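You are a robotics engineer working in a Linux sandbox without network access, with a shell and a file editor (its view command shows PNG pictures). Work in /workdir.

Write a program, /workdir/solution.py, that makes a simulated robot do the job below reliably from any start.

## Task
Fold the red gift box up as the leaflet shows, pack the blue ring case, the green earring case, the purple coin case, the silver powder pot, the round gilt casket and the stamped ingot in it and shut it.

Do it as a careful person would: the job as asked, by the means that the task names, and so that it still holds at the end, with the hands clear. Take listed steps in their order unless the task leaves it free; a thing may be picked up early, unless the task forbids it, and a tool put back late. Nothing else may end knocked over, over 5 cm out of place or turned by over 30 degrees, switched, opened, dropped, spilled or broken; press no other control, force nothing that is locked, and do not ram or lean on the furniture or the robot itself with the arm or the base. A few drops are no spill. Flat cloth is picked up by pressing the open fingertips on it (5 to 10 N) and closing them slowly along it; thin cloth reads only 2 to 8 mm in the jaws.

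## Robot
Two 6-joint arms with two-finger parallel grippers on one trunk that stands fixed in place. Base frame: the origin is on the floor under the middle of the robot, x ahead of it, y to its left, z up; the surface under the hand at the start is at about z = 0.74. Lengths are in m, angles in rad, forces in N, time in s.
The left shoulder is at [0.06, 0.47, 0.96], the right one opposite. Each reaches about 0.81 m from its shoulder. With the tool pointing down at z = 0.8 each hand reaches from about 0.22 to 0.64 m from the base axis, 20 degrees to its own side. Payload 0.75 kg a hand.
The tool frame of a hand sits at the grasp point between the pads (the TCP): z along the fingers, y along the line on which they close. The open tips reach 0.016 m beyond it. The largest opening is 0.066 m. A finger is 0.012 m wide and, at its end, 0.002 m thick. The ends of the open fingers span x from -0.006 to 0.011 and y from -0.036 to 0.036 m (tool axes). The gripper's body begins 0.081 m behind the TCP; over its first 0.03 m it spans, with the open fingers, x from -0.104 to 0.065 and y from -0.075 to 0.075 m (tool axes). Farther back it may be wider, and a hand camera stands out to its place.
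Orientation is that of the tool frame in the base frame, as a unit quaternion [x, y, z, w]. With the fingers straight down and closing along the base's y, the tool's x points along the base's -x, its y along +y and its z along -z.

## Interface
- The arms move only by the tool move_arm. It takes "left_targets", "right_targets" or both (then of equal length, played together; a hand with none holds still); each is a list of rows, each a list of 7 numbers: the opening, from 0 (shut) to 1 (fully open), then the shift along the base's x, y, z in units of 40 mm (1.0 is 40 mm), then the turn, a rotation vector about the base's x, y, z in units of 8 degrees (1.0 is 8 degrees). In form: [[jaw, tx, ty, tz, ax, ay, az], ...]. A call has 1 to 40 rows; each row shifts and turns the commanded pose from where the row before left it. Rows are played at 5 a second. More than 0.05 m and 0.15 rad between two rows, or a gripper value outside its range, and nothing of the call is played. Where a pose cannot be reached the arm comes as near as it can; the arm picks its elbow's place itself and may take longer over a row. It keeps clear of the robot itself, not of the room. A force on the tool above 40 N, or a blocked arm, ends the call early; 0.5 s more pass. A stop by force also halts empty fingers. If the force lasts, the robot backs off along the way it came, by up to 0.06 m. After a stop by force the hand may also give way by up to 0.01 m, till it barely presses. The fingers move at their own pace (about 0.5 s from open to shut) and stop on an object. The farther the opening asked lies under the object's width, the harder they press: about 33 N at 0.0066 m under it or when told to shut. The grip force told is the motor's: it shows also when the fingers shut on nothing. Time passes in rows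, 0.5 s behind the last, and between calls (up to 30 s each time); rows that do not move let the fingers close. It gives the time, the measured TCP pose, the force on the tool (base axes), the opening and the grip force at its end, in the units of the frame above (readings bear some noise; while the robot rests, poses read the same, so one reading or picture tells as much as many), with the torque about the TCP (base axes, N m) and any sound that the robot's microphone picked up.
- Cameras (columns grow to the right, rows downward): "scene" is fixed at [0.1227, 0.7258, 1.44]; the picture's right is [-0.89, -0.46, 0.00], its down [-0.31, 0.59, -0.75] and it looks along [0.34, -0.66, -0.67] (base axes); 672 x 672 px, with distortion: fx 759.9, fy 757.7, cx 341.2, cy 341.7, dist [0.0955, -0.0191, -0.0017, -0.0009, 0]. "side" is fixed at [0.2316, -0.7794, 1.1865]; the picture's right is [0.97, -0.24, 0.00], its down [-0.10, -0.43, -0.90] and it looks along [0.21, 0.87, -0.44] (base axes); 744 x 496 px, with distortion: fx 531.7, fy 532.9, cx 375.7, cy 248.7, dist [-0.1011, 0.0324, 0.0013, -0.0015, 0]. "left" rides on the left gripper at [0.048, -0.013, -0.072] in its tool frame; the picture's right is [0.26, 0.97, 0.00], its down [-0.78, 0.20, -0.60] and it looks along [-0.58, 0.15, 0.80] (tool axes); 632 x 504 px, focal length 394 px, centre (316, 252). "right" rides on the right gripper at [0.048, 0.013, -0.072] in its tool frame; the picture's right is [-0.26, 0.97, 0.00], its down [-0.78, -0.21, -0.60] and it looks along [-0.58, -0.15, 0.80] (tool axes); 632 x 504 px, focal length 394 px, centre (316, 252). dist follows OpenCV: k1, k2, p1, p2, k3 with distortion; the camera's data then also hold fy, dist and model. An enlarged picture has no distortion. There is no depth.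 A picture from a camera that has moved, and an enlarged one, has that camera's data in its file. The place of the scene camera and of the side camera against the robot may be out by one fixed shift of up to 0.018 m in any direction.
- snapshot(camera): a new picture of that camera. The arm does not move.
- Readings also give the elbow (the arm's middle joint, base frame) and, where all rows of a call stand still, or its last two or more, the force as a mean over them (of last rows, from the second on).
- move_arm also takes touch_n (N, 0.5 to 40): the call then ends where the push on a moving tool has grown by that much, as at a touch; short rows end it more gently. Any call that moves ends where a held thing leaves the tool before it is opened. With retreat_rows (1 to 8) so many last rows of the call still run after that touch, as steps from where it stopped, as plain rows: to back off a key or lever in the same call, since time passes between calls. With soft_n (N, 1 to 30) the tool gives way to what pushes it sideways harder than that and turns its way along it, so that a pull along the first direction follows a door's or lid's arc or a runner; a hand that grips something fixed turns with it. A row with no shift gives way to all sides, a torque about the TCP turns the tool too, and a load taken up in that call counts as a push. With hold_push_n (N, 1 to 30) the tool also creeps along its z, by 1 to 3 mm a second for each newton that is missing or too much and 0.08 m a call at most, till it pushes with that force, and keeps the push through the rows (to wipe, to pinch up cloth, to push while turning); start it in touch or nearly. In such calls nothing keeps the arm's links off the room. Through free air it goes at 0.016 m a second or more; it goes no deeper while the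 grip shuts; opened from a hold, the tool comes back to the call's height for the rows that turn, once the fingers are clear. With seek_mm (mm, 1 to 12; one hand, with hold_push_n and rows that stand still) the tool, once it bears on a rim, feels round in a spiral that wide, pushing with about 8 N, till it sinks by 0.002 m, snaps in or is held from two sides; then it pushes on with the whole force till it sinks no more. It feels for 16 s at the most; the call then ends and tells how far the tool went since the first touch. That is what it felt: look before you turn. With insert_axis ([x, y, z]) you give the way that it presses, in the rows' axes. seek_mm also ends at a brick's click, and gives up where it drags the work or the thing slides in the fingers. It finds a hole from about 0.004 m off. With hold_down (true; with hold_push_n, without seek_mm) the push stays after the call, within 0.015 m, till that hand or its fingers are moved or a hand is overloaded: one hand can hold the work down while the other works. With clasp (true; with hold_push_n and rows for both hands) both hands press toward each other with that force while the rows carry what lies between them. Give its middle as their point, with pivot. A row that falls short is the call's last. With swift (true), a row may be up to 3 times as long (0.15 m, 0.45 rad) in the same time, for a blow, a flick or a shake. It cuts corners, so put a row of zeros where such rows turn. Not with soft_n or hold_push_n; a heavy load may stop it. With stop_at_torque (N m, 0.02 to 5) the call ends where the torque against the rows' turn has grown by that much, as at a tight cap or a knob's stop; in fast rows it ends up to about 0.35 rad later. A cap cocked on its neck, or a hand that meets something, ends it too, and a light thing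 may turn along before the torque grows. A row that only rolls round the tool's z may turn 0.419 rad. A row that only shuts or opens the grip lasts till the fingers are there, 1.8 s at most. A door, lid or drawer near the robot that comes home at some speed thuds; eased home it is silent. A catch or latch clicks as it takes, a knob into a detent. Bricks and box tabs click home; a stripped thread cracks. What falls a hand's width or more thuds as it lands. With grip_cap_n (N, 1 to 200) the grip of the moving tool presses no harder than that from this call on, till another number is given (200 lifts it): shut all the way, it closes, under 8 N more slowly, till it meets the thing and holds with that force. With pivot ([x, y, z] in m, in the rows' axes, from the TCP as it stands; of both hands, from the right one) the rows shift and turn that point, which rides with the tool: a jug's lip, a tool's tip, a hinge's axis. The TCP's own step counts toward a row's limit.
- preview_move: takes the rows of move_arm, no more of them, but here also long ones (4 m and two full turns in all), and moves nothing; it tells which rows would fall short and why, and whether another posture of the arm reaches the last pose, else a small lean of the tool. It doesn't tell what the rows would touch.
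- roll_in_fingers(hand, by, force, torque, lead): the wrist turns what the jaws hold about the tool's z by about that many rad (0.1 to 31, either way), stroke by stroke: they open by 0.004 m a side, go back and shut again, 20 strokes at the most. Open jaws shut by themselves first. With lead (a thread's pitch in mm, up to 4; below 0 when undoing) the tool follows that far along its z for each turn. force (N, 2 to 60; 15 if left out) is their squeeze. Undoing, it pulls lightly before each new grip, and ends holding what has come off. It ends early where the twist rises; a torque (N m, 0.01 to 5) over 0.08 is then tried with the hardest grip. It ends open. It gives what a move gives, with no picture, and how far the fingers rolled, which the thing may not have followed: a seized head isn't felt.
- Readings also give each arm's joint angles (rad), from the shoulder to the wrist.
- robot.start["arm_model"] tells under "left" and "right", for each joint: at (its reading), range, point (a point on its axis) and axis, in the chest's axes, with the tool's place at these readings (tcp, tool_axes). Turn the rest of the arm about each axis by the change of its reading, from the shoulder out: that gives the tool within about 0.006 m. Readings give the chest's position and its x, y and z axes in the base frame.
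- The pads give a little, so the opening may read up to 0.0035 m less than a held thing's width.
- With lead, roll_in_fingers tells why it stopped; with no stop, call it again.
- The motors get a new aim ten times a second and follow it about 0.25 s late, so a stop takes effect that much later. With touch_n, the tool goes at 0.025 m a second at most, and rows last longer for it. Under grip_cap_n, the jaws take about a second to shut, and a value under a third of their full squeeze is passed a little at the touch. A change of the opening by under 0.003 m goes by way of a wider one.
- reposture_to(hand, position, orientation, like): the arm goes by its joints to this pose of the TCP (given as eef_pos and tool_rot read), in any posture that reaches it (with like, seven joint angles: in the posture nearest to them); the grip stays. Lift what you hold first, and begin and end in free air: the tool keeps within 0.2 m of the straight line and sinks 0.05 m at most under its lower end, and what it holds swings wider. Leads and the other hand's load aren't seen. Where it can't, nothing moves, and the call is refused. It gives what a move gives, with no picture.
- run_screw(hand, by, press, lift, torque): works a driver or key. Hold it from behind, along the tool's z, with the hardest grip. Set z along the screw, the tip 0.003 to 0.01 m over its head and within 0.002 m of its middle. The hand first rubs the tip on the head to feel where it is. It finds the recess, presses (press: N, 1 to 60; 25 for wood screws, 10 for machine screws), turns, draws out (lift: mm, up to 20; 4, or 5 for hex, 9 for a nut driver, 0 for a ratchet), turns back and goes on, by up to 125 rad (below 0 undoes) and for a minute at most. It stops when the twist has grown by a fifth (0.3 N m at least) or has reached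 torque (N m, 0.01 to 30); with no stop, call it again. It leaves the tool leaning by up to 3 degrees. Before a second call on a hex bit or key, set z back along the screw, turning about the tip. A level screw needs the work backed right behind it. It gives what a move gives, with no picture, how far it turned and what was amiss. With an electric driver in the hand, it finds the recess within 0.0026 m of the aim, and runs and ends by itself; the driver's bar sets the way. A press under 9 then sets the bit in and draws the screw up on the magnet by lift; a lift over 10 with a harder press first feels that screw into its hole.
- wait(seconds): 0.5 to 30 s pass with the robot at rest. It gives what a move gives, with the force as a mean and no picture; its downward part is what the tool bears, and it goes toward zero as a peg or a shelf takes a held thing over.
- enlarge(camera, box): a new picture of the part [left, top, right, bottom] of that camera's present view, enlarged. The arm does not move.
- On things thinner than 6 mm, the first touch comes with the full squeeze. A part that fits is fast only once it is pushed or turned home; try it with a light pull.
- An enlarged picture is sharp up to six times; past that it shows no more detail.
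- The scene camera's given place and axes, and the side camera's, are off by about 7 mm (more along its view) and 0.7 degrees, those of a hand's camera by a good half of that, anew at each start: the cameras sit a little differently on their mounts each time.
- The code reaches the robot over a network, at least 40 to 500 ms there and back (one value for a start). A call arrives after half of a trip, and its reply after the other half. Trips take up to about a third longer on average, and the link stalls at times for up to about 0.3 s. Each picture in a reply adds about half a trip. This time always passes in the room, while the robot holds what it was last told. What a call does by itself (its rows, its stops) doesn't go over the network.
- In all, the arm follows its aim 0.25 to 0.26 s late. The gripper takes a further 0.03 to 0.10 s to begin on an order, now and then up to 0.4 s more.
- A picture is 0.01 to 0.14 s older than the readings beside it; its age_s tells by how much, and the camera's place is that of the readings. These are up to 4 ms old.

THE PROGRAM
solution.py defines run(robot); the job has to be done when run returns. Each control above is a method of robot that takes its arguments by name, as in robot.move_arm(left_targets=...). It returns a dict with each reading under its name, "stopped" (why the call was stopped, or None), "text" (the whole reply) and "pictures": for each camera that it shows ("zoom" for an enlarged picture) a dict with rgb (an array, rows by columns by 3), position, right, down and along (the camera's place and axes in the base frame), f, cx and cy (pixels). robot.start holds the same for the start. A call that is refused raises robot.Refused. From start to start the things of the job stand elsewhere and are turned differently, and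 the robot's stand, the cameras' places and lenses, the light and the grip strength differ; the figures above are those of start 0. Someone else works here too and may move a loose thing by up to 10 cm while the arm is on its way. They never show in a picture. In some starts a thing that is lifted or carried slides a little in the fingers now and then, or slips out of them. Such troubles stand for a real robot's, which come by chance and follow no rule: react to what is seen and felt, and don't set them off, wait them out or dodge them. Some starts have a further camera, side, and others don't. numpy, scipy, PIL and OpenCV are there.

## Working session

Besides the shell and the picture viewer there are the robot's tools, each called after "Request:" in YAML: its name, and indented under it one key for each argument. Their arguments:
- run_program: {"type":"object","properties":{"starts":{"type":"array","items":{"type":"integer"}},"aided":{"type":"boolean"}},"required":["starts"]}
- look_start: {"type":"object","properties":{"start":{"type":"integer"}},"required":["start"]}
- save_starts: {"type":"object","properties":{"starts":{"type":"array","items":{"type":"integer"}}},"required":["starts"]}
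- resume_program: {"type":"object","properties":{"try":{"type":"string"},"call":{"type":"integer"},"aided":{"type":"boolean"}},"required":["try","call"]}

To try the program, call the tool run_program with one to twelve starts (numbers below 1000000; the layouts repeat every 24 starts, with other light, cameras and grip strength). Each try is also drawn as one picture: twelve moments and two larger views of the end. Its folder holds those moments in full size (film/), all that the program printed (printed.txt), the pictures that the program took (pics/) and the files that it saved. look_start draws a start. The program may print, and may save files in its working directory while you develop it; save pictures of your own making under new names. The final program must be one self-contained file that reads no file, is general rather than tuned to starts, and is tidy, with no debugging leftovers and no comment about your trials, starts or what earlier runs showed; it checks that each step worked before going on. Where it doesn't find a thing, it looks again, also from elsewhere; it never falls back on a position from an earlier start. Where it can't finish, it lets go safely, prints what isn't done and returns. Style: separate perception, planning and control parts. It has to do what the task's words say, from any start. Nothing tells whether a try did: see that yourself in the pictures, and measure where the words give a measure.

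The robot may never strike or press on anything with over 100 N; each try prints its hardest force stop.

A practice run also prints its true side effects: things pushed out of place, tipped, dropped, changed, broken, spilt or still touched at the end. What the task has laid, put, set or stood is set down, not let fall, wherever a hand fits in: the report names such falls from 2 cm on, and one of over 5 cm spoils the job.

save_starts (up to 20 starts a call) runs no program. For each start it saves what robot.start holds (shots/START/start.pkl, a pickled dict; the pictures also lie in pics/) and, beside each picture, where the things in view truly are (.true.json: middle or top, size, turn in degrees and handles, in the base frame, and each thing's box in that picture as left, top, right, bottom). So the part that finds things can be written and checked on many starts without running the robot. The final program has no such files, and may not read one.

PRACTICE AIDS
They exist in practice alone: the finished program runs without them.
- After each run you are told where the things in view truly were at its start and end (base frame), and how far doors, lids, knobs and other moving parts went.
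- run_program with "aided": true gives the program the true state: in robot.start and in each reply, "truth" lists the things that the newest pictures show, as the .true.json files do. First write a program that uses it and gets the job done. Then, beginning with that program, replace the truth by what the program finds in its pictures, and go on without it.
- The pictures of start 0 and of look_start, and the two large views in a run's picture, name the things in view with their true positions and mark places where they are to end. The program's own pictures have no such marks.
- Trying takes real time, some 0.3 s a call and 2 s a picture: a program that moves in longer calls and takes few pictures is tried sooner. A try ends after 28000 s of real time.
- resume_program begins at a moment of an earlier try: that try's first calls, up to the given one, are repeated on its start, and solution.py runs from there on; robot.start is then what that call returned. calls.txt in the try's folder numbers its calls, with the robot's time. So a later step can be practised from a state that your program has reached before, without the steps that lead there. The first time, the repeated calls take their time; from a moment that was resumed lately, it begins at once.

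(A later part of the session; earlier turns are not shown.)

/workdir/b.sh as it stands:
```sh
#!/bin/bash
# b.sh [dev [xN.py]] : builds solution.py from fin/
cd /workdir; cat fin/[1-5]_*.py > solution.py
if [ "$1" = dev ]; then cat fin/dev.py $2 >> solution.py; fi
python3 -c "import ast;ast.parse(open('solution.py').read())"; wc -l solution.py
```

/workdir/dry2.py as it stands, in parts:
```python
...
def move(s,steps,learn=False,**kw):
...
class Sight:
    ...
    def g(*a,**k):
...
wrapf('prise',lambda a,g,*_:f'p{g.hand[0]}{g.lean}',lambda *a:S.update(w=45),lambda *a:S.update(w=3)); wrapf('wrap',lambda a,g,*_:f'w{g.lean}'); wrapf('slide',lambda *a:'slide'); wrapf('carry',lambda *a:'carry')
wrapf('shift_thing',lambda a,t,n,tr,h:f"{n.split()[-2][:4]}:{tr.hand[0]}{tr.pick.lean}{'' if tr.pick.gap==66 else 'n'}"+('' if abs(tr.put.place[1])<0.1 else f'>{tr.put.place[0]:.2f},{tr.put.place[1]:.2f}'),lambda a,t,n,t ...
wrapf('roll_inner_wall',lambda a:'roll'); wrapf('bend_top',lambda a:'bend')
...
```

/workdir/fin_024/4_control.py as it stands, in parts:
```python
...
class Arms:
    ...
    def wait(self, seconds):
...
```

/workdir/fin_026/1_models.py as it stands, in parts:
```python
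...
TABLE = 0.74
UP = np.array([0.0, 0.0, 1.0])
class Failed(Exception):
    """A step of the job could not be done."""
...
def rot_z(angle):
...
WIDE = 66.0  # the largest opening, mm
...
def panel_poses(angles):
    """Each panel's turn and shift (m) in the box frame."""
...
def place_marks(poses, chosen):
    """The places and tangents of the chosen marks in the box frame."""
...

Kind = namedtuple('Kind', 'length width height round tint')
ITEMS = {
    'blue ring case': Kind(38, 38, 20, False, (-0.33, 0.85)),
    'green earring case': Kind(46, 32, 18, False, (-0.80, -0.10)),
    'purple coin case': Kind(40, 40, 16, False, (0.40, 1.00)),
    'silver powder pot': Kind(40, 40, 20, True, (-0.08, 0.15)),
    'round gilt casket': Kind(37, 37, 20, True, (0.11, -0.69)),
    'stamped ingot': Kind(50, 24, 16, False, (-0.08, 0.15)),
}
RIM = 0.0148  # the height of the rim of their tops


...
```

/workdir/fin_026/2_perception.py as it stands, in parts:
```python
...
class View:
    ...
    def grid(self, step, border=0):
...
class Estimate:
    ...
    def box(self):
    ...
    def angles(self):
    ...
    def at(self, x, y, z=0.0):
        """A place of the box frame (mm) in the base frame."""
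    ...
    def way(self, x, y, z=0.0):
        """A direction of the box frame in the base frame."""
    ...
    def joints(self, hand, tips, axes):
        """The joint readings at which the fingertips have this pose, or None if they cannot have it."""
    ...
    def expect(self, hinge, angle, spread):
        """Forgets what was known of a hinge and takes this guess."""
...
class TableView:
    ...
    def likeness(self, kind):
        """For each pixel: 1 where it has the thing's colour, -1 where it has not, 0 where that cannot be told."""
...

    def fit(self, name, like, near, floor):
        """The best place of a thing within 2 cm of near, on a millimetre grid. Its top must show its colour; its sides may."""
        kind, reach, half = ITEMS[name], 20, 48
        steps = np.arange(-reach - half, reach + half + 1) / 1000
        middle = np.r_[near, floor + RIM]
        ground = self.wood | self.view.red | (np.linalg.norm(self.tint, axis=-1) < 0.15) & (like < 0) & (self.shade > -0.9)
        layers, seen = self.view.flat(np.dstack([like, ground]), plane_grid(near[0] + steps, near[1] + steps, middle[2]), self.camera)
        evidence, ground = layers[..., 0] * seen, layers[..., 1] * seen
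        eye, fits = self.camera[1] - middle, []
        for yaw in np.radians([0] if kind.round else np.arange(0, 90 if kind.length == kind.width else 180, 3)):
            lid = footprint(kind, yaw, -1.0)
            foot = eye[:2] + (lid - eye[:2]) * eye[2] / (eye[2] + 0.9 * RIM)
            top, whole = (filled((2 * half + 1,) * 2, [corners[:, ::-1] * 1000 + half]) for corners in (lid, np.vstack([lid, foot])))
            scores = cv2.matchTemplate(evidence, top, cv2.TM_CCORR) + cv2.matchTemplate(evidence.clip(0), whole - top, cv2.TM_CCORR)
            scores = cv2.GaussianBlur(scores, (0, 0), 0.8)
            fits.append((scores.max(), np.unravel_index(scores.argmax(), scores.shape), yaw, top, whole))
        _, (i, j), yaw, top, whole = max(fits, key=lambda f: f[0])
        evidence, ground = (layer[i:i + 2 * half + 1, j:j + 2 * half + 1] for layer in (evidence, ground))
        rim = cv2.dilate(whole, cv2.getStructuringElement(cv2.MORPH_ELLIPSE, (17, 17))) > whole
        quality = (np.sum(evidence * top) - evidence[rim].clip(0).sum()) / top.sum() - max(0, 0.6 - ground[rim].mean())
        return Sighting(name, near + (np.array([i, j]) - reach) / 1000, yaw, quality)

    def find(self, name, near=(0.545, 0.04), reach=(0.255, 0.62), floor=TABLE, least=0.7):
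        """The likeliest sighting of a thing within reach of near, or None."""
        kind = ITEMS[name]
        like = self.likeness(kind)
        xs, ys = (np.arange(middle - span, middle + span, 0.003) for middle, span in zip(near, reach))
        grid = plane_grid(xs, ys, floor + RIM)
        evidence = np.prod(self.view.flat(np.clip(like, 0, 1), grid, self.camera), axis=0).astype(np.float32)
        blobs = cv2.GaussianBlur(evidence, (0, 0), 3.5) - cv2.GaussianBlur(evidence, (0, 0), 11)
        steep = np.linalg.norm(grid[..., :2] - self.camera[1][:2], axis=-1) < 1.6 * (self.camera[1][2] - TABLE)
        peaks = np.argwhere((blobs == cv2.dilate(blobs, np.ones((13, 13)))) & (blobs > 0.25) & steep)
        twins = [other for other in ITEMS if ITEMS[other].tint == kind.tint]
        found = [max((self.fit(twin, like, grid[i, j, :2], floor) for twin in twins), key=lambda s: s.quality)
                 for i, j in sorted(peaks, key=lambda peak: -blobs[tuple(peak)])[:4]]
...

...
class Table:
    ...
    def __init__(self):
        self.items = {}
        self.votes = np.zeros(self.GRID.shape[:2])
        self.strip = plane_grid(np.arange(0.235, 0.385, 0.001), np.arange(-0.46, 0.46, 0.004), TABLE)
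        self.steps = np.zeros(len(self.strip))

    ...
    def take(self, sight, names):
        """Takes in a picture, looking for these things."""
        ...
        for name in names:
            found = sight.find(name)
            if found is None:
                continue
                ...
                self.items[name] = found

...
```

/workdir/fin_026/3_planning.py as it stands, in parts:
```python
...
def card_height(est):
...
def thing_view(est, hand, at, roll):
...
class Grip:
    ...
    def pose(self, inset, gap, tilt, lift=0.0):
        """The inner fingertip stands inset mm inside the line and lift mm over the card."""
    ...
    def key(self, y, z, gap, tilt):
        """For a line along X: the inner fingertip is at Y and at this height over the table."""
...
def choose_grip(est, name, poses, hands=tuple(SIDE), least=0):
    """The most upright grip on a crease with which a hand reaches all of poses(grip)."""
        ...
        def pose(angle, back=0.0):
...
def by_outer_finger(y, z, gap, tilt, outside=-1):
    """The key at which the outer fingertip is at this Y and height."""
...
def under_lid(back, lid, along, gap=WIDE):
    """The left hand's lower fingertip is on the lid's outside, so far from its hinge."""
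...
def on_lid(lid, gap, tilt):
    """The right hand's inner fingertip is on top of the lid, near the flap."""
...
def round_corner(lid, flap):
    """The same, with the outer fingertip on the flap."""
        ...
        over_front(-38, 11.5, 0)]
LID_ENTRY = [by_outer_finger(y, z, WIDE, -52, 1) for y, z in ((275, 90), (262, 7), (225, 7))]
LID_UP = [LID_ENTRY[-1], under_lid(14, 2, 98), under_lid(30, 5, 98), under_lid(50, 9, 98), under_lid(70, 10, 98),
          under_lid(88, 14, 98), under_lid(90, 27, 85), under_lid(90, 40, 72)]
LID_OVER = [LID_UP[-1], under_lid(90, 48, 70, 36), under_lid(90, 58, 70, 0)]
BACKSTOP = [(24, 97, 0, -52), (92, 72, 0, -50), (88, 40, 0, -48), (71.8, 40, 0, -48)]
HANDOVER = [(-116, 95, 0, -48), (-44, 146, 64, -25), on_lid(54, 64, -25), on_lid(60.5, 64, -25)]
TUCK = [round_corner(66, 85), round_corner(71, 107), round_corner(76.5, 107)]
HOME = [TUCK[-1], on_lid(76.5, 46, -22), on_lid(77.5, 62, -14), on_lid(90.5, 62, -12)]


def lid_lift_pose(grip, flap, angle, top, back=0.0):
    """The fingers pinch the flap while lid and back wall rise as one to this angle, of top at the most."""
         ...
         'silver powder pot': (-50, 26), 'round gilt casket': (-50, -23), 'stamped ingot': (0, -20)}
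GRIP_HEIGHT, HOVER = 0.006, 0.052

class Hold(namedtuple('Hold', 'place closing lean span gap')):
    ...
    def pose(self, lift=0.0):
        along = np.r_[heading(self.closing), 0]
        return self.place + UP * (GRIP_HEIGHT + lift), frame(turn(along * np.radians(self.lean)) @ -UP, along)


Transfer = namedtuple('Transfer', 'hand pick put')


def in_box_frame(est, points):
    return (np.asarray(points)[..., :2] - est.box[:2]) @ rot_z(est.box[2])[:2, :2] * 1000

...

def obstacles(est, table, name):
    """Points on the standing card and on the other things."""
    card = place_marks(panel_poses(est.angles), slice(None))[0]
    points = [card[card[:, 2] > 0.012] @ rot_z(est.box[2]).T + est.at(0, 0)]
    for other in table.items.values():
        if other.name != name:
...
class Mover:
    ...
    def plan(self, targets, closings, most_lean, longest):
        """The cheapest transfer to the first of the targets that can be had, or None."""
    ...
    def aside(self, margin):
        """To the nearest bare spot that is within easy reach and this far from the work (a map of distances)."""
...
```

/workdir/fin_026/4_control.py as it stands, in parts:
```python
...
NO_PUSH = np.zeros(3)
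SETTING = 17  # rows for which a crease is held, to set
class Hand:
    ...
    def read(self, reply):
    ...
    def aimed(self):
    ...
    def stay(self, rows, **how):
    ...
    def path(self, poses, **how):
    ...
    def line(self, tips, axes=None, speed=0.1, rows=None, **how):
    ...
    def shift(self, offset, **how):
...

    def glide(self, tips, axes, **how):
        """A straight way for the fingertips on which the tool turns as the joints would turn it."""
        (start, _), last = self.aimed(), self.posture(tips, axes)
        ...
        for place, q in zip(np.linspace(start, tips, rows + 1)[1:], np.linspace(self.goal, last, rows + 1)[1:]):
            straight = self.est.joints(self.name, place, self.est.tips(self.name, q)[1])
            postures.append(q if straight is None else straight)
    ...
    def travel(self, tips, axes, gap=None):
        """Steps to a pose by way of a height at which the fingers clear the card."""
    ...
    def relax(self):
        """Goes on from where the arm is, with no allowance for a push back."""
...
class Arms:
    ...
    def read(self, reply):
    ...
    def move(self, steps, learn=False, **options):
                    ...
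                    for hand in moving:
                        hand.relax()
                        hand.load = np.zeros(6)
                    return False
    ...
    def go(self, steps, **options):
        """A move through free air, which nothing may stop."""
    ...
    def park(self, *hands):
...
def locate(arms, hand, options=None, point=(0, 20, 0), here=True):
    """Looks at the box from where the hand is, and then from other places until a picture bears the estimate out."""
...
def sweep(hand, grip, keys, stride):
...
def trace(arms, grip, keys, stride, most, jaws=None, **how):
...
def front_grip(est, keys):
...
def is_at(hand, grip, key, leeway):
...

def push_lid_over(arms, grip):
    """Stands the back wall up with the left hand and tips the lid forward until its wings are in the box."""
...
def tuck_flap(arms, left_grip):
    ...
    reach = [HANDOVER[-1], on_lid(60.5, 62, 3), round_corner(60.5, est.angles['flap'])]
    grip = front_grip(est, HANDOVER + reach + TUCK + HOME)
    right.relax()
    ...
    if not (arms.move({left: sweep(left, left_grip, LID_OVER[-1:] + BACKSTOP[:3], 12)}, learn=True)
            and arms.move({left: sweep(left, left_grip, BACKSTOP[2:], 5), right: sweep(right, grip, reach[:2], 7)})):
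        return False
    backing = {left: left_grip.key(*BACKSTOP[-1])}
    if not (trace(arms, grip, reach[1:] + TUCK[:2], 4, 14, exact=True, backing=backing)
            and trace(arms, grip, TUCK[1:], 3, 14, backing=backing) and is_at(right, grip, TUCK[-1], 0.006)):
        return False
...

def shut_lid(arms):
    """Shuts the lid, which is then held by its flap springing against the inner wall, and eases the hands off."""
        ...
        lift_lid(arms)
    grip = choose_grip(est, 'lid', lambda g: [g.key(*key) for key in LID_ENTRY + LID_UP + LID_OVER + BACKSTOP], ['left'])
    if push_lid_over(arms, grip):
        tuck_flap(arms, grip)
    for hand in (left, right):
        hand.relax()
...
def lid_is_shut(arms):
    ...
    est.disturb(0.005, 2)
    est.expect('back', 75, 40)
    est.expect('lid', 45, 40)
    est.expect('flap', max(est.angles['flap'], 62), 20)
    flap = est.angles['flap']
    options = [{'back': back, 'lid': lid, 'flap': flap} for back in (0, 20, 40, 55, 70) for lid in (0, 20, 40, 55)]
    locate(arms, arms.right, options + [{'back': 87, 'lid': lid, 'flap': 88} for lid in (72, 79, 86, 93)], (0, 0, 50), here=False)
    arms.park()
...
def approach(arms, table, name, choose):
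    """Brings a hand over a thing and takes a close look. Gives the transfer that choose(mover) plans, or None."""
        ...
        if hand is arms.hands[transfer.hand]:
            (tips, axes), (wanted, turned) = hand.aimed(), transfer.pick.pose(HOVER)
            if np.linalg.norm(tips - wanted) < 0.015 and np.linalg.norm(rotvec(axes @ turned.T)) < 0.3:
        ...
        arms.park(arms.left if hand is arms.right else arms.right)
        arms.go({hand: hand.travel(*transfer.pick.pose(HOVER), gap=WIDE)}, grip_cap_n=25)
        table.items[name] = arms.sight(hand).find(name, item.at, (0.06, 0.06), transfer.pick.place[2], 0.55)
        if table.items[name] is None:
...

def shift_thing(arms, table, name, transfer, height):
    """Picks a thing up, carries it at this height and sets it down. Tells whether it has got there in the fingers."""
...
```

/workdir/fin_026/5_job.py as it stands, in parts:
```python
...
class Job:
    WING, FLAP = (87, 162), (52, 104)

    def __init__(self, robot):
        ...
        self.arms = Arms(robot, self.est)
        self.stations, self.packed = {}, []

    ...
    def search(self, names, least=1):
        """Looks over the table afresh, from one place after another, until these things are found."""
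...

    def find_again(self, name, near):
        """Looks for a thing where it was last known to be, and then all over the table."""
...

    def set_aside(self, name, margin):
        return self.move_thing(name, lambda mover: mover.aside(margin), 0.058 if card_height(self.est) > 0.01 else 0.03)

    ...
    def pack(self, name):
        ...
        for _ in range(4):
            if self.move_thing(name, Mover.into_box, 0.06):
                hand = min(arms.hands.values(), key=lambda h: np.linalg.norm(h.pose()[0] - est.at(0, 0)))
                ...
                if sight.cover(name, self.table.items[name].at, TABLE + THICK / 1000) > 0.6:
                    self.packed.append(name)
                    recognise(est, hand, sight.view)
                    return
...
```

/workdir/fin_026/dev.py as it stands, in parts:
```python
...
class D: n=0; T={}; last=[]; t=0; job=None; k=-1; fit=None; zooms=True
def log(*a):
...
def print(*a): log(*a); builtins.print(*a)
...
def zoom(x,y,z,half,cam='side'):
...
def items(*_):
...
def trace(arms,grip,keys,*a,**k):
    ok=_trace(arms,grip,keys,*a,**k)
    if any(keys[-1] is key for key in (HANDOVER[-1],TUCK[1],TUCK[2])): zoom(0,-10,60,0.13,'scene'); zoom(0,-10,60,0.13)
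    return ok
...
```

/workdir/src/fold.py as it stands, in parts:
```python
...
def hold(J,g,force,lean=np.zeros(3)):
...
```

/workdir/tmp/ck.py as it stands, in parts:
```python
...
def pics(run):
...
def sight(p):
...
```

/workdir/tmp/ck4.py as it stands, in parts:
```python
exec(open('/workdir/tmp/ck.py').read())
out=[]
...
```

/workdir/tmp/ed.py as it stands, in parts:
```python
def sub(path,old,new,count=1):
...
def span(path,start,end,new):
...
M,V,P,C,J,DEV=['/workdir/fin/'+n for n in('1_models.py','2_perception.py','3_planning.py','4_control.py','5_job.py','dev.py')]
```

```bash
cd /workdir && cat tmp/ed.py tmp/nl.py; python3 - <<'E'
exec(open('tmp/ed.py').read())
# lying ingot
sub(M,"Kind = namedtuple('Kind', 'length width height round tint')","Kind = namedtuple('Kind', 'length width height round tint rim', defaults=[RIM])")
sub(M,"RIM = 0.0148  # the height of the rim of their tops\n","TIPPED = {'stamped ingot': Kind(50, 15, 24, False, (-0.08, 0.15), 0.022)}  # how a narrow thing may lie after a fall\n")
sub(M,"Kind = namedtuple(","RIM = 0.0148  # the height of the rim of their tops\nKind = namedtuple(")
sub(V,"def fit(self, name, like, near, floor):","def fit(self, name, kind, like, near, floor):")
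sub(V,"kind, reach, half = ITEMS[name], 20, 48","reach, half = 20, 48")
sub(V,"middle = np.r_[near, floor + RIM]","middle = np.r_[near, floor + kind.rim]")
sub(V,"(eye[2] + 0.9 * RIM)","(eye[2] + 0.9 * kind.rim)")
sub(V,"floor=TABLE, least=0.7):","floor=TABLE, least=0.7, fallen=False):")
sub(V,"""        twins = [other for other in ITEMS if ITEMS[other].tint == kind.tint]
        found = [max((self.fit(twin, like, grid[i, j, :2], floor) for twin in twins), key=lambda s: s.quality)""",
"""        shapes = [(other, shape) for other, shape in ITEMS.items() if shape.tint == kind.tint]
        if fallen and name in TIPPED:
            shapes.append((name, TIPPED[name]))
        found = [max((self.fit(*shape, like, grid[i, j, :2], floor) for shape in shapes), key=lambda s: s.quality)""")
E
./b.sh; cat > tmp/ck3.py <<'E'
exec(open('/workdir/tmp/ck.py').read())
P=pics('/workdir/runs/026_start17')
for p in P:
    if p['n']>577 and p['h']=='right':
        s=sight(p); n='stamped ingot'; like=s.likeness(ITEMS[n]); near=np.array([0.470,-0.333])
        a=s.fit(n,ITEMS[n],like,near,TABLE); b=s.fit(n,TIPPED[n],like,near,TABLE); f=s.find(n,least=0.2,fallen=True)
        print(p['n'],os.path.basename(p['f']),'up %.2f tipped %.2f'%(a.quality,b.quality),np.round(b.at,3),round(np.degrees(b.yaw)),None if f is None else (np.round(f.at,3),round(f.quality,2)))
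E
export OMP_NUM_THREADS=1 OPENBLAS_NUM_THREADS=1; python3 tmp/ck3.py
```

```text
def sub(path,old,new,count=1):
    s=open(path).read(); assert s.count(old)>=1,(path,old[:60]); assert count!=1 or s.count(old)==1,('many',old[:60]); open(path,'w').write(s.replace(old,new))
def span(path,start,end,new):
    s=open(path).read(); a=s.index(start); b=s.index(end,a); open(path,'w').write(s[:a]+new+s[b:])
M,V,P,C,J,DEV=['/workdir/fin/'+n for n in('1_models.py','2_perception.py','3_planning.py','4_control.py','5_job.py','dev.py')]
# new library, offline
import sys,glob; sys.path[:0]=['/workdir','/workdir/tmp']
for f in sorted(glob.glob('/workdir/fin/[1-9]_*.py')): exec(compile(open(f).read(),f,'exec'))
from util import load,truth,loadpic,save,montage
np.set_printoptions(precision=3,suppress=True,linewidth=200)
def old_est(d):
    E=Estimate(); E.x=d['x'].copy(); E.cov=d['P'].copy(); E.posture=dict(d['last']); E.fingers_seen=set(d['fingers']); E.box_seen=dict(d['views']); E.doubt=np.array(d['loose']); return E
NEW={'fear+':'front ear+','fear-':'front ear-','bear+':'back ear+','bear-':'back ear-'}
def overlay(v,cam,ang):
    im=v.rgb.copy(); im[v.blind]=im[v.blind]//2+np.array([0,0,90],np.uint8)
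    for p in outline(v,cam,panel_poses(ang))[1]: cv2.circle(im,tuple(np.round(p*16).astype(int).tolist()),20,(0,255,255),-1,cv2.LINE_AA,4)
    return im
2291 solution.py
580 637_right.png up 0.34 tipped 0.95 [ 0.467 -0.333] 27 (array([ 0.467, -0.333]), np.float32(0.95))
582 639_right.png up 0.32 tipped 0.95 [ 0.468 -0.333] 27 (array([ 0.468, -0.333]), np.float32(0.95))
585 642_right.png up 0.33 tipped 0.95 [ 0.468 -0.333] 27 (array([ 0.468, -0.333]), np.float32(0.95))
588 645_right.png up 0.31 tipped 0.94 [ 0.467 -0.333] 27 (array([ 0.467, -0.333]), np.float32(0.94))
591 648_right.png up 0.36 tipped 0.92 [ 0.468 -0.334] 30 (array([ 0.468, -0.333]), np.float32(0.96))
594 652_right.png up 0.31 tipped 0.92 [ 0.469 -0.333] 30 (array([ 0.469, -0.333]), np.float32(0.92))
597 655_right.png up 0.32 tipped 0.96 [ 0.468 -0.333] 27 (array([ 0.468, -0.333]), np.float32(0.96))
600 658_right.png up 0.08 tipped 0.41 [ 0.47  -0.334] 21 None
603 661_right.png up -0.60 tipped -0.60 [ 0.45  -0.353] 0 None
606 664_right.png up -0.60 tipped -0.60 [ 0.45  -0.353] 0 None
609 667_right.png up 0.30 tipped 0.91 [ 0.467 -0.333] 27 (array([ 0.467, -0.333]), np.float32(0.91))
620 678_right.png up -0.60 tipped -0.60 [ 0.45  -0.353] 0 None
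622 680_right.png up -0.41 tipped -0.60 [ 0.462 -0.313] 123 None
625 683_right.png up 0.40 tipped 0.95 [ 0.469 -0.333] 30 (array([ 0.469, -0.333]), np.float32(0.95))
628 686_right.png up 0.32 tipped 0.91 [ 0.468 -0.332] 27 (array([ 0.468, -0.332]), np.float32(0.91))
631 690_right.png up 0.36 tipped 0.94 [ 0.469 -0.334] 30 (array([ 0.469, -0.334]), np.float32(0.94))
634 693_right.png up 0.32 tipped 0.93 [ 0.469 -0.333] 30 (array([ 0.469, -0.333]), np.float32(0.93))
637 696_right.png up 0.34 tipped 0.94 [ 0.468 -0.334] 27 (array([ 0.468, -0.334]), np.float32(0.94))
640 699_right.png up 0.05 tipped 0.37 [ 0.469 -0.335] 21 (array([ 0.469, -0.335]), np.float32(0.37))
643 702_right.png up -0.60 tipped -0.60 [ 0.45  -0.353] 0 None
646 705_right.png up -0.60 tipped -0.60 [ 0.45  -0.353] 0 None
649 708_right.png up 0.29 tipped 0.93 [ 0.467 -0.334] 27 (array([ 0.467, -0.334]), np.float32(0.93))
```

```bash
cd /workdir && python3 - <<'E'
exec(open('tmp/ed.py').read())
sub(V,"        self.items = {}\n        self.votes","        self.items, self.fallen = {}, set()\n        self.votes")
sub(V,"found = sight.find(name)\n","found = sight.find(name, fallen=name in self.fallen)\n")
# picks
sub(P,"GRIP_HEIGHT, HOVER = 0.006, 0.052","GRIP_HEIGHT = 0.006")
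sub(P,"""@ -UP, along)


Transfer""","""@ -UP, along)

    def lookout(self):
        tips, axes = self.pose(0.01)
        return tips - axes[:, 2] * 0.044, axes


Transfer""")
sub(P,"""def obstacles(est, table, name):
    \"\"\"Points on the standing card and on the other things.\"\"\"
    card = place_marks(panel_poses(est.angles), slice(None))[0]
    points = [card[card[:, 2] > 0.012] @ rot_z(est.box[2]).T + est.at(0, 0)]
""","""def standing_card(est):
    \"\"\"Points on the card that stands up from the table.\"\"\"
    card = place_marks(panel_poses(est.angles), slice(None))[0]
    return card[card[:, 2] > 0.012] @ rot_z(est.box[2]).T + est.at(0, 0)


def carried(est, place):
    \"\"\"Where the fingertips carry a thing over a place: just above the other things, and higher only near standing card.\"\"\"
    distance = np.linalg.norm(standing_card(est)[:, :2] - place[:2], axis=1).min(initial=1)
    return np.r_[place[:2], TABLE + GRIP_HEIGHT + np.interp(distance, [0.06, 0.11], [0.06, 0.03])]


def obstacles(est, table, name):
    \"\"\"Points on the standing card and on the other things.\"\"\"
    points = [standing_card(est)]
""")
sub(C,"""    def glide(self, tips, axes, **how):
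        \"\"\"A straight way for the fingertips on which the tool turns as the joints would turn it.\"\"\"""",
"""    def glide(self, tips, axes, bend=lambda place: place, **how):
        \"\"\"A straight way for the fingertips, or one bent place by place, on which the tool turns as the joints would turn it.\"\"\"""")
sub(C,"straight = self.est.joints(self.name, place, self.est.tips(self.name, q)[1])","straight = self.est.joints(self.name, bend(place), self.est.tips(self.name, q)[1])")
sub(C,"hand.aimed(), transfer.pick.pose(HOVER)","hand.aimed(), transfer.pick.lookout()")
sub(C,"hand.travel(*transfer.pick.pose(HOVER), gap=WIDE)","hand.travel(*transfer.pick.lookout(), gap=WIDE)")
sub(C,"transfer.pick.place[2], 0.55)","transfer.pick.place[2], 0.55, name in table.fallen)")
span(C,"def shift_thing(","    hand.relax()\n    arms.move({hand: hand.stay(3, gap=min(WIDE, max(",'''def shift_thing(arms, table, name, transfer):
    """Picks a thing up, carries it and sets it down. Tells whether it has got there in the fingers."""
    est, hand, pick, put = arms.est, arms.hands[transfer.hand], transfer.pick, transfer.put

    def holds():
        return 0.6 * pick.span < hand.opening < pick.span + 4

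    def over(hold):
        return carried(est, hold.place), hold.pose()[1]

    del table.items[name]
    arms.go({hand: hand.line(*pick.pose(0.032), gap=pick.gap)})
    arrived = arms.move({hand: hand.line(*pick.pose(), speed=0.07) + hand.stay(5, gap=0)}) and holds()
    if arrived:
        arms.move({hand: hand.line(*over(pick), speed=0.08)})
        arrived = holds() and arms.move({hand: hand.glide(*over(put), partial(carried, est)) + hand.stay(1)}, learn=True) and holds()
        if arrived:
            arms.move({hand: hand.line(*put.pose(0.02), speed=0.07) + hand.line(*put.pose(), speed=0.04, push=-UP * 3)})
            arrived = holds() and hand.pose()[0][2] < put.pose(0.012)[0][2]
        if not arrived and hand.opening > 8:
            arms.move({hand: hand.line(carried(est, hand.aimed()[0]), push=NO_PUSH) + hand.glide(*over(pick), partial(carried, est))})
            arms.move({hand: hand.line(*pick.pose(), speed=0.04, push=-UP * 3)})
        if hand.opening <= 8:
            table.fallen.add(name)
''')
span(J,"    def find_again(","    def set_aside(",'''    def find_again(self, name, places):
        """Looks for a thing at these places, and then all over the table."""
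        arms = self.arms
        for place, roll in product(places, (-55, 55)):
            hand = arms.left if place[1] > 0 else arms.right
            arms.park(arms.right if hand is arms.left else arms.left)
            arms.go({hand: hand.travel(*thing_view(self.est, hand.name, place, roll), gap=WIDE)})
            self.table.take(arms.sight(hand), [name])
            if name in self.table.items:
                return
        self.search([name])
        if name not in self.table.items:
            raise Failed(f'the {name} is not to be found')

    def move_thing(self, name, choose):
        """Moves a thing as choose(mover) plans it, over and again if it is lost. Tells whether there was a plan."""
        places = [self.est.box[:2]]
        for _ in range(6):
            if name not in self.table.items:
                self.find_again(name, places)
            places = [self.table.items[name].at]
            transfer = approach(self.arms, self.table, name, choose)
            if transfer:
                if shift_thing(self.arms, self.table, name, transfer):
                    return True
                places.append(transfer.put.place[:2])
            elif name in self.table.items:
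                return False
        raise Failed(f'the {name} cannot be got hold of')

''')
sub(J,"mover.aside(margin), 0.058 if card_height(self.est) > 0.01 else 0.03)","mover.aside(margin))")
sub(J,"Mover.into_box, 0.06)","Mover.into_box)")
sub(J,"WING, FLAP = (87, 162), (52, 104)","WING, FLAP = (90, 164), (56, 110)")
sub(J,"        self.stations, self.packed = {}, []","        self.stations = {}")
sub(J,"                    self.packed.append(name)\n","")
sub(DEV,"lambda a,t,n,tr,h:f","lambda a,t,n,tr:f")
# lid
sub(P,"HOME = [TUCK[-1], on_lid(76.5, 46, -22), on_lid(77.5, 62, -14), on_lid(90.5, 62, -12)]",
"HOME = [on_lid(82, TUCK[-1][2], -15), on_lid(84, 62, -12), on_lid(89.6, 62, -12)]")
sub(P,"TUCK = [round_corner(66, 85),","ONTO_FLAP = [HANDOVER[-1], on_lid(60.5, 62, 15), round_corner(60.5, 35)]\nTUCK = [ONTO_FLAP[-1], round_corner(60.5, 62), round_corner(66, 85),")
span(P,"LID_ENTRY = ","BACKSTOP = ",'''# The left hand's ways behind the lid, up with it and over: for a lid that lies low, and for one that has sprung half open.
LID_LOW = ([by_outer_finger(y, z, WIDE, -52, 1) for y, z in ((275, 90), (262, 7), (225, 7))],
           [under_lid(14, 2, 98), under_lid(30, 5, 98), under_lid(50, 9, 98), under_lid(70, 10, 98), under_lid(88, 14, 98),
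            under_lid(90, 27, 85), under_lid(90, 40, 72)],
           [under_lid(90, 48, 70, 36), under_lid(90, 58, 70, 0)])
LID_HIGH = ([(200, 110, 0, -52), (165, 80, 0, -52), (130, 56, 0, -52)],
            [under_lid(back, 45, 25, 0) for back in (52, 70, 90)],
            [under_lid(90, 52, 45, 0), under_lid(90, 58, 70, 0)])
''')
sub(P,"BACKSTOP = [(24, 97, 0, -52),","BACKSTOP = [under_lid(90, 58, 70, 0), (24, 97, 0, -52),")
span(C,"def push_lid_over(","def shut_lid(",'''def push_lid_over(arms, grip, entry, up, over):
    """Stands the back wall up with the left hand and tips the lid forward until its wings are in the box."""
    hand = arms.left
    arms.go({hand: hand.travel(*grip.key(*entry[0]), gap=entry[0][2]) + sweep(hand, grip, entry[:2], 14)})
    return (arms.move({hand: sweep(hand, grip, entry[1:], 7)}) and trace(arms, grip, entry[-1:] + up, 8, 10, chunk=3)
            and trace(arms, grip, up[-1:] + over, 6, 12, exact=True) and is_at(hand, grip, over[-1], 0.008))


def tuck_flap(arms, left_grip):
    """The right hand takes the lid over and bends the flap into the box, while the left backs the box from behind."""
    est, left, right = arms.est, arms.left, arms.right
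    grip = front_grip(est, HANDOVER + ONTO_FLAP + TUCK + HOME)
    right.relax()
    if not (arms.move({right: right.shift(UP * 0.002, push=NO_PUSH) + right.line(*grip.key(*HANDOVER[0]))})
            and arms.move({right: right.line(*grip.key(*HANDOVER[1]), gap=64) + sweep(right, grip, HANDOVER[1:3], 10)}, learn=True)
            and trace(arms, grip, HANDOVER[2:], 4, 8, exact=True)):
        return False
    left.relax()
    if not (arms.move({left: sweep(left, left_grip, BACKSTOP[:-1], 12)}, learn=True)
            and arms.move({left: sweep(left, left_grip, BACKSTOP[-2:], 5), right: sweep(right, grip, ONTO_FLAP[:2], 7)})):
        return False
    backing = {left: left_grip.key(*BACKSTOP[-1])}
    if not (trace(arms, grip, ONTO_FLAP[1:] + TUCK[1:-1], 4, 14, exact=True, backing=backing)
            and trace(arms, grip, TUCK[-2:], 3, 14, backing=backing) and is_at(right, grip, TUCK[-1], 0.006)
            and trace(arms, grip, [TUCK[-1], HOME[0]], 3, 14, backing=backing) and is_at(right, grip, HOME[0], 0.006)):
        return False
    left.relax()
    return (arms.move({right: sweep(right, grip, HOME[:2], 7), left: left.stay(3) + left.shift(est.way(0, 0.02, 0.005))})
            and trace(arms, grip, HOME[1:], 4, 12, exact=True) and arms.move({right: right.stay(SETTING)}))


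''')
sub(C,"""    grip = choose_grip(est, 'lid', lambda g: [g.key(*key) for key in LID_ENTRY + LID_UP + LID_OVER + BACKSTOP], ['left'])
    if push_lid_over(arms, grip):""","""    ways = LID_LOW if est.angles['back'] + est.angles['lid'] < 60 else LID_HIGH
    grip = choose_grip(est, 'lid', lambda g: [g.key(*key) for key in sum(ways, BACKSTOP)], ['left'])
    if push_lid_over(arms, grip, *ways):""")
sub(C,"""    est.expect('back', 75, 40)
    est.expect('lid', 45, 40)
    est.expect('flap', max(est.angles['flap'], 62), 20)
    flap = est.angles['flap']
    options = [{'back': back, 'lid': lid, 'flap': flap} for back in (0, 20, 40, 55, 70) for lid in (0, 20, 40, 55)]
    locate(arms, arms.right, options + [{'back': 87, 'lid': lid, 'flap': 88} for lid in (72, 79, 86, 93)], (0, 0, 50), here=False)""",
"""    for hinge in ('back', 'lid', 'flap'):
        est.expect(hinge, 52, 35)
    options = [{'back': back, 'lid': lid, 'flap': 55} for back in (0, 20, 36, 52, 70) for lid in (0, 20, 36, 52)]
    options += [{'back': 52, 'lid': 52, 'flap': 35}] + [{'back': 87, 'lid': lid, 'flap': 87} for lid in (72, 79, 86, 93)]
    locate(arms, arms.right, options, (0, 0, 50), here=False)""")
sub(DEV,"(HANDOVER[-1],TUCK[1],TUCK[2])): zoom(0,-10,60,0.13,'scene'); zoom(0,-10,60,0.13)","(HANDOVER[-1],TUCK[-1],HOME[0])): zoom(0,-10,60,0.13)")
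E
head -22 fin/1_models.py; grep -n "def between" -A12 fin/3_planning.py; grep -n "def thing_view" -A8 fin/3_planning.py; grep -n "def see_box" -A42 fin/2_perception.py; cat dry2.py | head -70
```

```text
"""Folds the red gift box, packs the six small things into it and shuts it.

The file has five parts: models (arms, card, things), perception, planning, control and the job.
Base-frame lengths are in metres. Places on the card are in millimetres in the box frame: its origin is under
the middle of the box's floor, X runs along the front wall, away from the robot, and Y runs toward the lid.
Hinge angles and tool tilts are in degrees.
"""
import re
from collections import namedtuple
from contextlib import suppress
from functools import partial

import cv2
import numpy as np
from scipy.spatial.transform import Rotation

TABLE = 0.74
UP = np.array([0.0, 0.0, 1.0])


class Failed(Exception):
    """A step of the job could not be done."""
238:def between(keys, stride):
239-    """Keys filled in so that none is more than about stride mm from the one before."""
240-    keys, path = np.array(keys, float), []
241-    for a, b in zip(keys, keys[1:]):
242-        y, z, gap, tilt = np.abs(b - a)
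243-        path += list(np.linspace(a, b, int(max(np.hypot(y, z), gap / 1.5, tilt * 1.2) / stride) + 2)[1:])
244-    return path
245-
246-
247-def by_outer_finger(y, z, gap, tilt, outside=-1):
248-    """The key at which the outer fingertip is at this Y and height."""
249-    run, rise = heading(tilt) * gap
250-    return y - outside * run, z - rise, gap, tilt
52:def thing_view(est, hand, at, roll):
53-    x, y, _ = outward(hand, np.r_[at, TABLE])
54-    return box_view(est, hand, np.r_[at, TABLE], -SIDE[hand] * np.degrees(np.arctan2(y, x)), 92, roll, 0.26)
55-
56-
57-def table_view(hand, x, y, azimuth, pitch, roll):
58-    return np.array([x, y * SIDE[hand], 0.97]), aim(azimuth * SIDE[hand], pitch, roll * SIDE[hand])
59-
60-
398:    def see_box(self, hand, q, view, options=None):
399-        """Corrects the estimate by a picture of the box and tells whether the picture bears it out.
400-
401-        Options are guesses at the angles of the hinges that have just been worked, to choose among.
402-        """
403-        play = np.arange(self.ARM[hand].stop - 3, self.ARM[hand].stop)
404-        self.cov[play, play] += min(1.0, np.linalg.norm(q - self.posture.get(hand, q))) * 0.0007 ** 2
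405-        self.posture[hand] = q
406-        camera = self.relative(hand, q, self.x)
407-        noise = [0.003] * 3 + [0.0006] * 3 + [0.03] * len(HINGES)
408-
409-        def joined(other, angles):
410-            return np.r_[rotvec(camera[0].T @ other[0]), other[1], [angles[name] for name in HINGES]]
411-
412-        def split(values):
413-            return (camera[0] @ turn(values[:3]), values[3:6]), dict(zip(HINGES, values[6:]))
414-
415-        def measure(x):
416-            return joined(self.relative(hand, q, x), dict(zip(HINGES, x[self.FOLDS])))
417-
418-        def match(values, reach):
419-            misfit = match_card(view, *split(values), reach)
420-            return lambda v: misfit(*split(v))
421-
422-        mean, _, spread = self._predict(measure, noise, self.x)
423-        starts = [(mean, (14, 9, 6, 4, 3, 2))]
424-        if self.box_seen[hand] < 3:
425-            turned = camera[0] @ turn(coarse_turn(view, camera, self.angles)), camera[1]
426-            starts.append((joined(turned, self.angles), (24, 16, 12, 9, 6, 4, 3, 2)))
427-        elif options or self.doubt[0] > 0.002:
428-            found = search_card(view, camera, self.angles, options or [{}], *np.maximum([0.006, 0.03], 3 * self.doubt))
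429-            starts = [(joined(*guess), (10, 6, 3, 2)) for guess in found]
430-        fits = [robust_fit(match, mean, spread, start, reaches) for start, reaches in starts]
431-        fit = max(fits, key=lambda f: np.dot(support(view, *split(f[0])), [1, -0.5]))
432-        if not borne_out(view, *split(fit[0]), carried_by(options[0]) if options else None):
433-            return False
434-        self._correct(measure, noise, (mean, spread), fit)
435-        self.doubt = np.zeros(2)
436-        self.box_seen[hand] += 1
437-        return True
438-
439-
440-def borne_out(view, camera, angles, watched):
# kinematic dry run of the final code: ideal robot, perception from truth
import sys,glob,json,pickle,time,numpy as np
G={}
for f in sorted(glob.glob('fin/[1-5]_*.py')): exec(compile(open(f).read(),f,'exec'),G)
globals().update(G)
import util
out=[]; S={}
def move(s,steps,learn=False,**kw):
    S['arms']=s; rows,owner=s.rows(steps); S['t']+=len(owner)*0.2+0.9; S['n']+=1+len(owner)//40
    for h,v in steps.items():
        h.q=h.goal; h.command=v[-1][1:]; h.opening=h.gap if h.gap>0 else S.get('w',3); h.torque=h.torque*0+(0.2*np.random.randn(3))
        for a,b in zip(v,v[1:]): S['jump']=max(S['jump'],np.linalg.norm(a.place-b.place))
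    return True
def repose(s,h,pose): h.q=h.goal=h.posture(*pose); h.command=forward(h.name,h.q)
class V: pass
def picture(s,h): S['t']+=1.5; S['pics']+=1; return V()
class Sight:
    view=None
    def find(s,name,near=None,*a): return S['items'][name]
    def cover(s,*a): return 1
def sight(s,h): S['t']+=1.5; S['pics']+=1; return Sight()
def see_box(s,h,q,v,options=None):
    s.box_seen[h]+=1
    if options and options[-1].get('front')==90:
        for n in('front','top','inner'): s.expect(n,90,1)
        S['arms'].clicks=1
    if options and 'lid' in options[0]:
        S['lids']+=1
        for n,v in zip(('back','lid'),[(52,26),(52,56),(90,90)][S['lids']-1]): s.expect(n,v,1)
    if options and len(options[0])==1:
        n=list(options[0])[0]
        if s.angles[n]>80: s.expect(n,max(88,s.angles[n]),1)
    return True
def take(s,sight,names):
    for n in names: s.items[n]=S['items'][n]
Arms.move=move; Arms.repose=repose; Arms.picture=picture; Arms.sight=sight; Arms.wait=lambda s,t:S.update(t=S['t']+t); Estimate.see_box=see_box; Table.take=take; G['TableView']=lambda *a:None
Hand.feel=lambda *a:None; _att=Job.attempt; Job.attempt=lambda s,*a,**k:(lambda r:(out.append('TROUBLE '+r) if r else 0,r)[1])(_att(s,*a,**k)); Table.edge=property(lambda s:S['edge'])
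def find_blank(s,views):
    s.est.x[Estimate.BOX]=S['box']; g=Table.GRID; s.table.votes=np.where((g[...,1]>-0.43)&(g[...,1]<0.55)&(g[...,0]<0.8)&~((g[...,0]>0.64)&(g[...,1]>-0.2)&(g[...,1]<0.3)),1.0,-1.0)
Job.find_blank=find_blank
def wrapf(name,show,before=None,after=None):
    f=G[name]
    def g(*a,**k):
        if before: before(*a)
        out.append(show(*a)); r=f(*a,**k)
        if after: after(*a)
        return r
    G[name]=g
wrapf('prise',lambda a,g,*_:f'p{g.hand[0]}{g.lean}',lambda *a:S.update(w=45),lambda *a:S.update(w=3)); wrapf('wrap',lambda a,g,*_:f'w{g.lean}'); wrapf('slide',lambda *a:'slide'); wrapf('carry',lambda *a:'carry')
wrapf('shift_thing',lambda a,t,n,tr,h:f"{n.split()[-2][:4]}:{tr.hand[0]}{tr.pick.lean}{'' if tr.pick.gap==66 else 'n'}"+('' if abs(tr.put.place[1])<0.1 else f'>{tr.put.place[0]:.2f},{tr.put.place[1]:.2f}'),lambda a,t,n,tr,*_:S.update(w=tr.pick.span),lambda a,t,n,*_:(S.update(w=3),S['items'].update({n:t.items[n]})))
wrapf('roll_inner_wall',lambda a:'roll'); wrapf('bend_top',lambda a:'bend')
_fg=G['front_grip']
def fg(*a):
    g=_fg(*a); out.append(f'g{g.lean}'); return g
G['front_grip']=fg
G['print']=lambda *a:out.append(' '.join(a)[:90])
class Rb:
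    class Refused(Exception): pass
for k in map(int,sys.argv[1:]) if len(sys.argv)>1 else range(24):
    r=Rb(); r.start=util.load(k); r.start['pictures']={}; r.start['text']=''; T=util.truth(k); out.clear(); t0=time.time()
    import re
    D=eval(re.search(r'STARTS=(\{.*\})',open('dry.py').read()).group(1)); x,y,a=D[k]
    S.update(lids=0,t=0,n=0,pics=0,jump=0,w=3,box=np.array([x,y,np.radians(a)]),edge=0.337 if k==20 else 0.283,items={})
    for j,n in enumerate(ITEMS):
        t=T.get(n) or util.truth(k+24).get(n) if k<16 else T.get(n)
        S['items'][n]=Sighting(n,np.array(t['centre'][:2]),np.radians(t['yaw']),0.9) if t else Sighting(n,np.array([0.34+0.05*j,0.48 if j in(0,1,3) else -0.38]),0.3,0.9)
    G['run'](r); print(k,f"t{S['t']:.0f} n{S['n']} p{S['pics']} j{S['jump']*1000:.0f} {time.time()-t0:.0f}s",' '.join(out))
```

```bash
cd /workdir && python3 - <<'E'
exec(open('tmp/ed.py').read())
sub(M,"from functools import partial\n","from functools import partial\nfrom itertools import product\n")
sub('dry2.py',"lambda a,t,n,tr,h:f","lambda a,t,n,tr:f")
sub('dry2.py',"[(52,26),(52,56),(90,90)]","[(32,16),(52,56),(90,90)]")
E
export OMP_NUM_THREADS=1 OPENBLAS_NUM_THREADS=1; (python3 dry2.py 0 1 2 3 4 5 6 7 8 9 10 11 > tmp/d1.txt 2>&1 &  python3 dry2.py 12 13 14 15 16 17 18 19 20 21 22 23 > tmp/d2.txt 2>&1; wait); cat tmp/d1.txt tmp/d2.txt | sed -e 's/p[lr][-0-9]* //g; s/ w[-0-9]*//g; s/carry //g; s/slide //g' | cut -c1-230
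```

```text
0 t1469 n601 p93 j41 23s powd:l0>0.48,0.42 gilt:r0>0.42,-0.34 stam:r0>0.53,-0.32 bend g0 roll g0 ring:l-8 earr:l0 coin:r-8 powd:l0 gilt:r0 stam:r0 g6 g6 g6 The box is folded, packed and shut.
1 t1469 n601 p93 j41 27s earr:l0>0.34,0.41 powd:l0>0.47,0.41 gilt:r0>0.49,-0.28 bend g0 roll g0 ring:l-8 earr:l0 coin:r8 powd:l0 gilt:r0 stam:r0 g6 g6 g6 The box is folded, packed and shut.
2 t1457 n597 p93 j42 21s earr:l0>0.34,0.45 coin:r0>0.50,-0.29 gilt:r0>0.58,-0.30 bend g0 roll g0 ring:l-8 earr:l0 coin:r-8 powd:l0 gilt:r0 stam:r0 g6 g6 g6 The box is folded, packed and shut.
3 t1440 n581 p92 j43 21s ring:l4>0.58,0.32 powd:l0>0.34,0.46 bend g0 roll g0 ring:l-8 earr:l0 coin:r-8 powd:l0 gilt:r0 stam:r0 g6 g6 g6 The box is folded, packed and shut.
4 t1485 n599 p94 j43 33s ring:l0>0.55,0.34 earr:l28>0.59,0.41 powd:l0>0.38,0.40 stam:r0>0.33,-0.33 bend g0 roll g0 ring:l-8 earr:l0 coin:r-8 powd:l0 gilt:r0 stam:r0 g6 g6 g6 The box is folded, packed and shut.
5 t1475 n608 p93 j43 30s earr:l0>0.38,0.41 coin:r0>0.50,-0.29 powd:l0>0.46,0.40 bend g0 roll g0 ring:l-8 earr:l0 coin:r-8 powd:l0 gilt:r0 stam:r0 g6 g6 g6 The box is folded, packed and shut.
6 t1473 n608 p93 j39 27s ring:l0>0.37,0.41 coin:r0>0.41,-0.35 powd:l0>0.45,0.42 bend g0 roll g0 ring:l-8 earr:l0 coin:r-8 powd:l0 gilt:r0 stam:r0 g6 g6 g6 The box is folded, packed and shut.
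7 t1435 n588 p91 j42 16s ring:l0>0.47,0.42 bend g0 roll g0 ring:l-8 earr:l0 coin:r-8 powd:l0 gilt:r0 stam:r0 g6 g6 g6 The box is folded, packed and shut.
8 t1456 n595 p92 j39 26s gilt:r0>0.32,-0.28 stam:r0>0.44,-0.35 bend g0 roll g0 ring:l-8 earr:l0 coin:r-8 powd:l0 gilt:r0 stam:r0 g6 g6 g6 The box is folded, packed and shut.
9 t1462 n603 p92 j43 23s powd:l0>0.34,0.40 stam:r0>0.48,-0.33 bend g0 roll g0 ring:l16 earr:l0 coin:r-8 powd:l0 gilt:r0 stam:r0 g6 g6 g6 The box is folded, packed and shut.
10 t1485 n598 p93 j39 27s earr:l28>0.58,0.32 powd:l0>0.42,0.40 stam:r0>0.50,-0.36 bend g0 roll g0 ring:l-8 earr:l4 coin:r-8 powd:l0 gilt:r0 stam:r0 g6 g6 g6 The box is folded, packed and shut.
11 t1510 n619 p95 j44 26s earr:l0>0.41,0.45 coin:r0>0.33,-0.33 powd:l0>0.34,0.49 stam:r0>0.54,-0.33 bend g0 roll g0 ring:l-8 earr:l0 coin:r-8 powd:l0 gilt:r16 stam:r0 g6 g6 g6 The box is folded, packed and shut.
12 t1487 n611 p93 j43 14s ring:l0>0.54,0.36 earr:l8>0.47,0.41 bend g0 roll g0 ring:l-8 earr:l0 coin:r-8 powd:l12 gilt:r0 stam:r-4 g6 g6 g6 The box is folded, packed and shut.
13 t1472 n599 p93 j45 17s ring:l0>0.34,0.41 earr:l0>0.51,0.40 bend g0 roll g0 ring:l-8 earr:l0 coin:r-8 powd:l8 gilt:r-24>0.60,-0.37 gilt:r0 stam:r0 g6 g6 g6 The box is folded, packed and shut.
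14 t1468 n600 p94 j45 21s ring:l0>0.57,0.34 earr:l0>0.35,0.41 coin:r0>0.41,-0.37 stam:r0>0.53,-0.28 bend g0 roll g0 ring:l-8 earr:l0 coin:r-8 powd:l0 gilt:r0 stam:r0 g6 g6 g6 The box is folded, packed and shut.
15 t1503 n618 p94 j41 22s ring:l0>0.41,0.41 powd:l0>0.52,0.43 stam:r0>0.51,-0.29 bend g0 roll g0 ring:l-8 earr:l4 coin:r16 powd:l0 gilt:r0 stam:r0 g6 g6 g6 The box is folded, packed and shut.
16 t1448 n584 p92 j44 22s ring:l0>0.55,0.34 gilt:r0>0.36,-0.36 bend g0 roll g0 ring:l-8 earr:l4 coin:r8 powd:l0 gilt:r0 stam:r0 g6 g6 g6 The box is folded, packed and shut.
17 t1489 n618 p93 j40 24s ring:l0>0.40,0.41 powd:l-4>0.58,0.31 bend g0 roll g0 ring:l-8 earr:l0 coin:r-8 powd:l0 gilt:r0 stam:r0 g6 g6 g6 The box is folded, packed and shut.
18 t1479 n608 p93 j44 28s coin:r0>0.33,-0.33 powd:l0>0.37,0.40 bend g0 roll g0 ring:l-8 earr:l32>0.57,0.31 earr:l0 coin:r-8 powd:l0 gilt:r0 stam:r0 g6 g6 g6 The box is folded, packed and shut.
19 t1487 n605 p93 j40 28s ring:l0>0.58,0.37 earr:l0>0.50,0.40 powd:l0>0.39,0.44 bend g0 roll g0 ring:l-8 earr:l0 coin:r16 powd:l0 gilt:r0 stam:r0 g6 g6 g6 The box is folded, packed and shut.
20 t1471 n601 p94 j42 17s ring:l12>0.58,0.38 earr:l0>0.48,0.41 bend g0 roll g0 ring:l-8 earr:l0 coin:r-8 powd:l0 gilt:r-12 stam:r0 g6 g6 g6 The box is folded, packed and shut.
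21 t1464 n593 p93 j43 25s earr:l0>0.41,0.45 powd:l0>0.34,0.49 bend g0 roll g0 ring:l-8 earr:l0 coin:r12 powd:l0 gilt:r0 stam:r-48>0.57,-0.27 stam:r0 g6 g6 g6 The box is folded, packed and shut.
22 t1465 n605 p92 j40 20s ring:l0>0.40,0.41 gilt:r0>0.44,-0.34 bend g0 roll g0 ring:l-8 earr:l0 coin:r-8 powd:l0 gilt:r0 stam:r0 g6 g6 g6 The box is folded, packed and shut.
23 t1480 n603 p94 j40 24s coin:r0>0.48,-0.34 stam:r0>0.33,-0.33 bend g0 roll g0 ring:l-8 earr:l-24>0.59,0.33 earr:l4 coin:r-8 powd:l0 gilt:r0 stam:r0 g6 g6 g6 The box is folded, packed and shut.
```

```bash
cd /workdir && python3 - <<'E'
exec(open('tmp/ed.py').read())
sub(P,"ONTO_FLAP = [HANDOVER[-1], on_lid(60.5, 62, 15), round_corner(60.5, 35)]\nTUCK = [ONTO_FLAP[-1], round_corner(60.5, 62), round_corner(66, 85),","TUCK = [round_corner(66, 85),")
sub(P,"def lid_lift_pose(",'''def onto_flap(flap):
    """The keys by which the right hand's outer finger comes over a flap that rests at this angle."""
    last = round_corner(60.5, flap)
    return [HANDOVER[-1], on_lid(60.5, 62, last[3] + 5), last]


def lid_lift_pose(''')
sub(C,"def tuck_flap(arms, left_grip):","def tuck_flap(arms, left_grip, reach):")
sub(C,"HANDOVER + ONTO_FLAP + TUCK + HOME","HANDOVER + reach + TUCK + HOME")
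sub(C,"ONTO_FLAP[:2]","reach[:2]")
sub(C,"ONTO_FLAP[1:] + TUCK[1:-1]","reach[1:] + TUCK[:2]")
sub(C,"TUCK[-2:]","TUCK[1:]")
sub(C,"    ways = LID_LOW if est.angles['back'] + est.angles['lid'] < 60 else LID_HIGH\n",
"    sprung = est.angles['back'] + est.angles['lid'] > 60\n    ways, flap = (LID_HIGH, 35) if sprung else (LID_LOW, min(est.angles['flap'], 58))\n")
sub(C,"        tuck_flap(arms, grip)\n","        tuck_flap(arms, grip, onto_flap(flap))\n")
E
export OMP_NUM_THREADS=1 OPENBLAS_NUM_THREADS=1; (python3 dry2.py 0 > tmp/d1.txt 2>&1 &  python3 dry2.py 20 > tmp/d2.txt 2>&1; wait); cat tmp/d1.txt tmp/d2.txt | sed -e 's/p[lr][-0-9]* //g; s/ w[-0-9]*//g; s/carry //g; s/slide //g' | cut -c1-230
cat > x27.py <<'E'

def variant(k): pass
def afterwards():
    D.job.robot.wait(seconds=20); zoom(0,20,50,0.15); zoom(0,20,50,0.15,'scene')
_tuck=tuck_flap
def tuck_flap(*a):
    if D.k in (1,7,13) and not hasattr(D,'skipped'):
        D.skipped=1; log('   tuck skipped on purpose'); return False
    return _tuck(*a)
E
./b.sh dev x27.py
```

```text
0 t1455 n591 p93 j41 26s powd:l0>0.48,0.42 gilt:r0>0.42,-0.34 stam:r0>0.53,-0.32 bend g0 roll g0 ring:l-8 earr:l0 coin:r-8 powd:l0 gilt:r0 stam:r0 g0 g0 g8 The box is folded, packed and shut.
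20 t1501 n624 p94 j40 14s ring:l12>0.58,0.38 earr:l0>0.48,0.41 bend g0 roll g0 ring:l-8 earr:l0 coin:r-8 powd:l0 gilt:r-12 stam:r0 g0 g0 g8 The box is folded, packed and shut.
2426 solution.py
```

```bash
cd /workdir && sed -i 's/D.k in (1,7,13)/D.k in (25,31,37)/' x27.py && ./b.sh dev x27.py
```

```text
2426 solution.py
```

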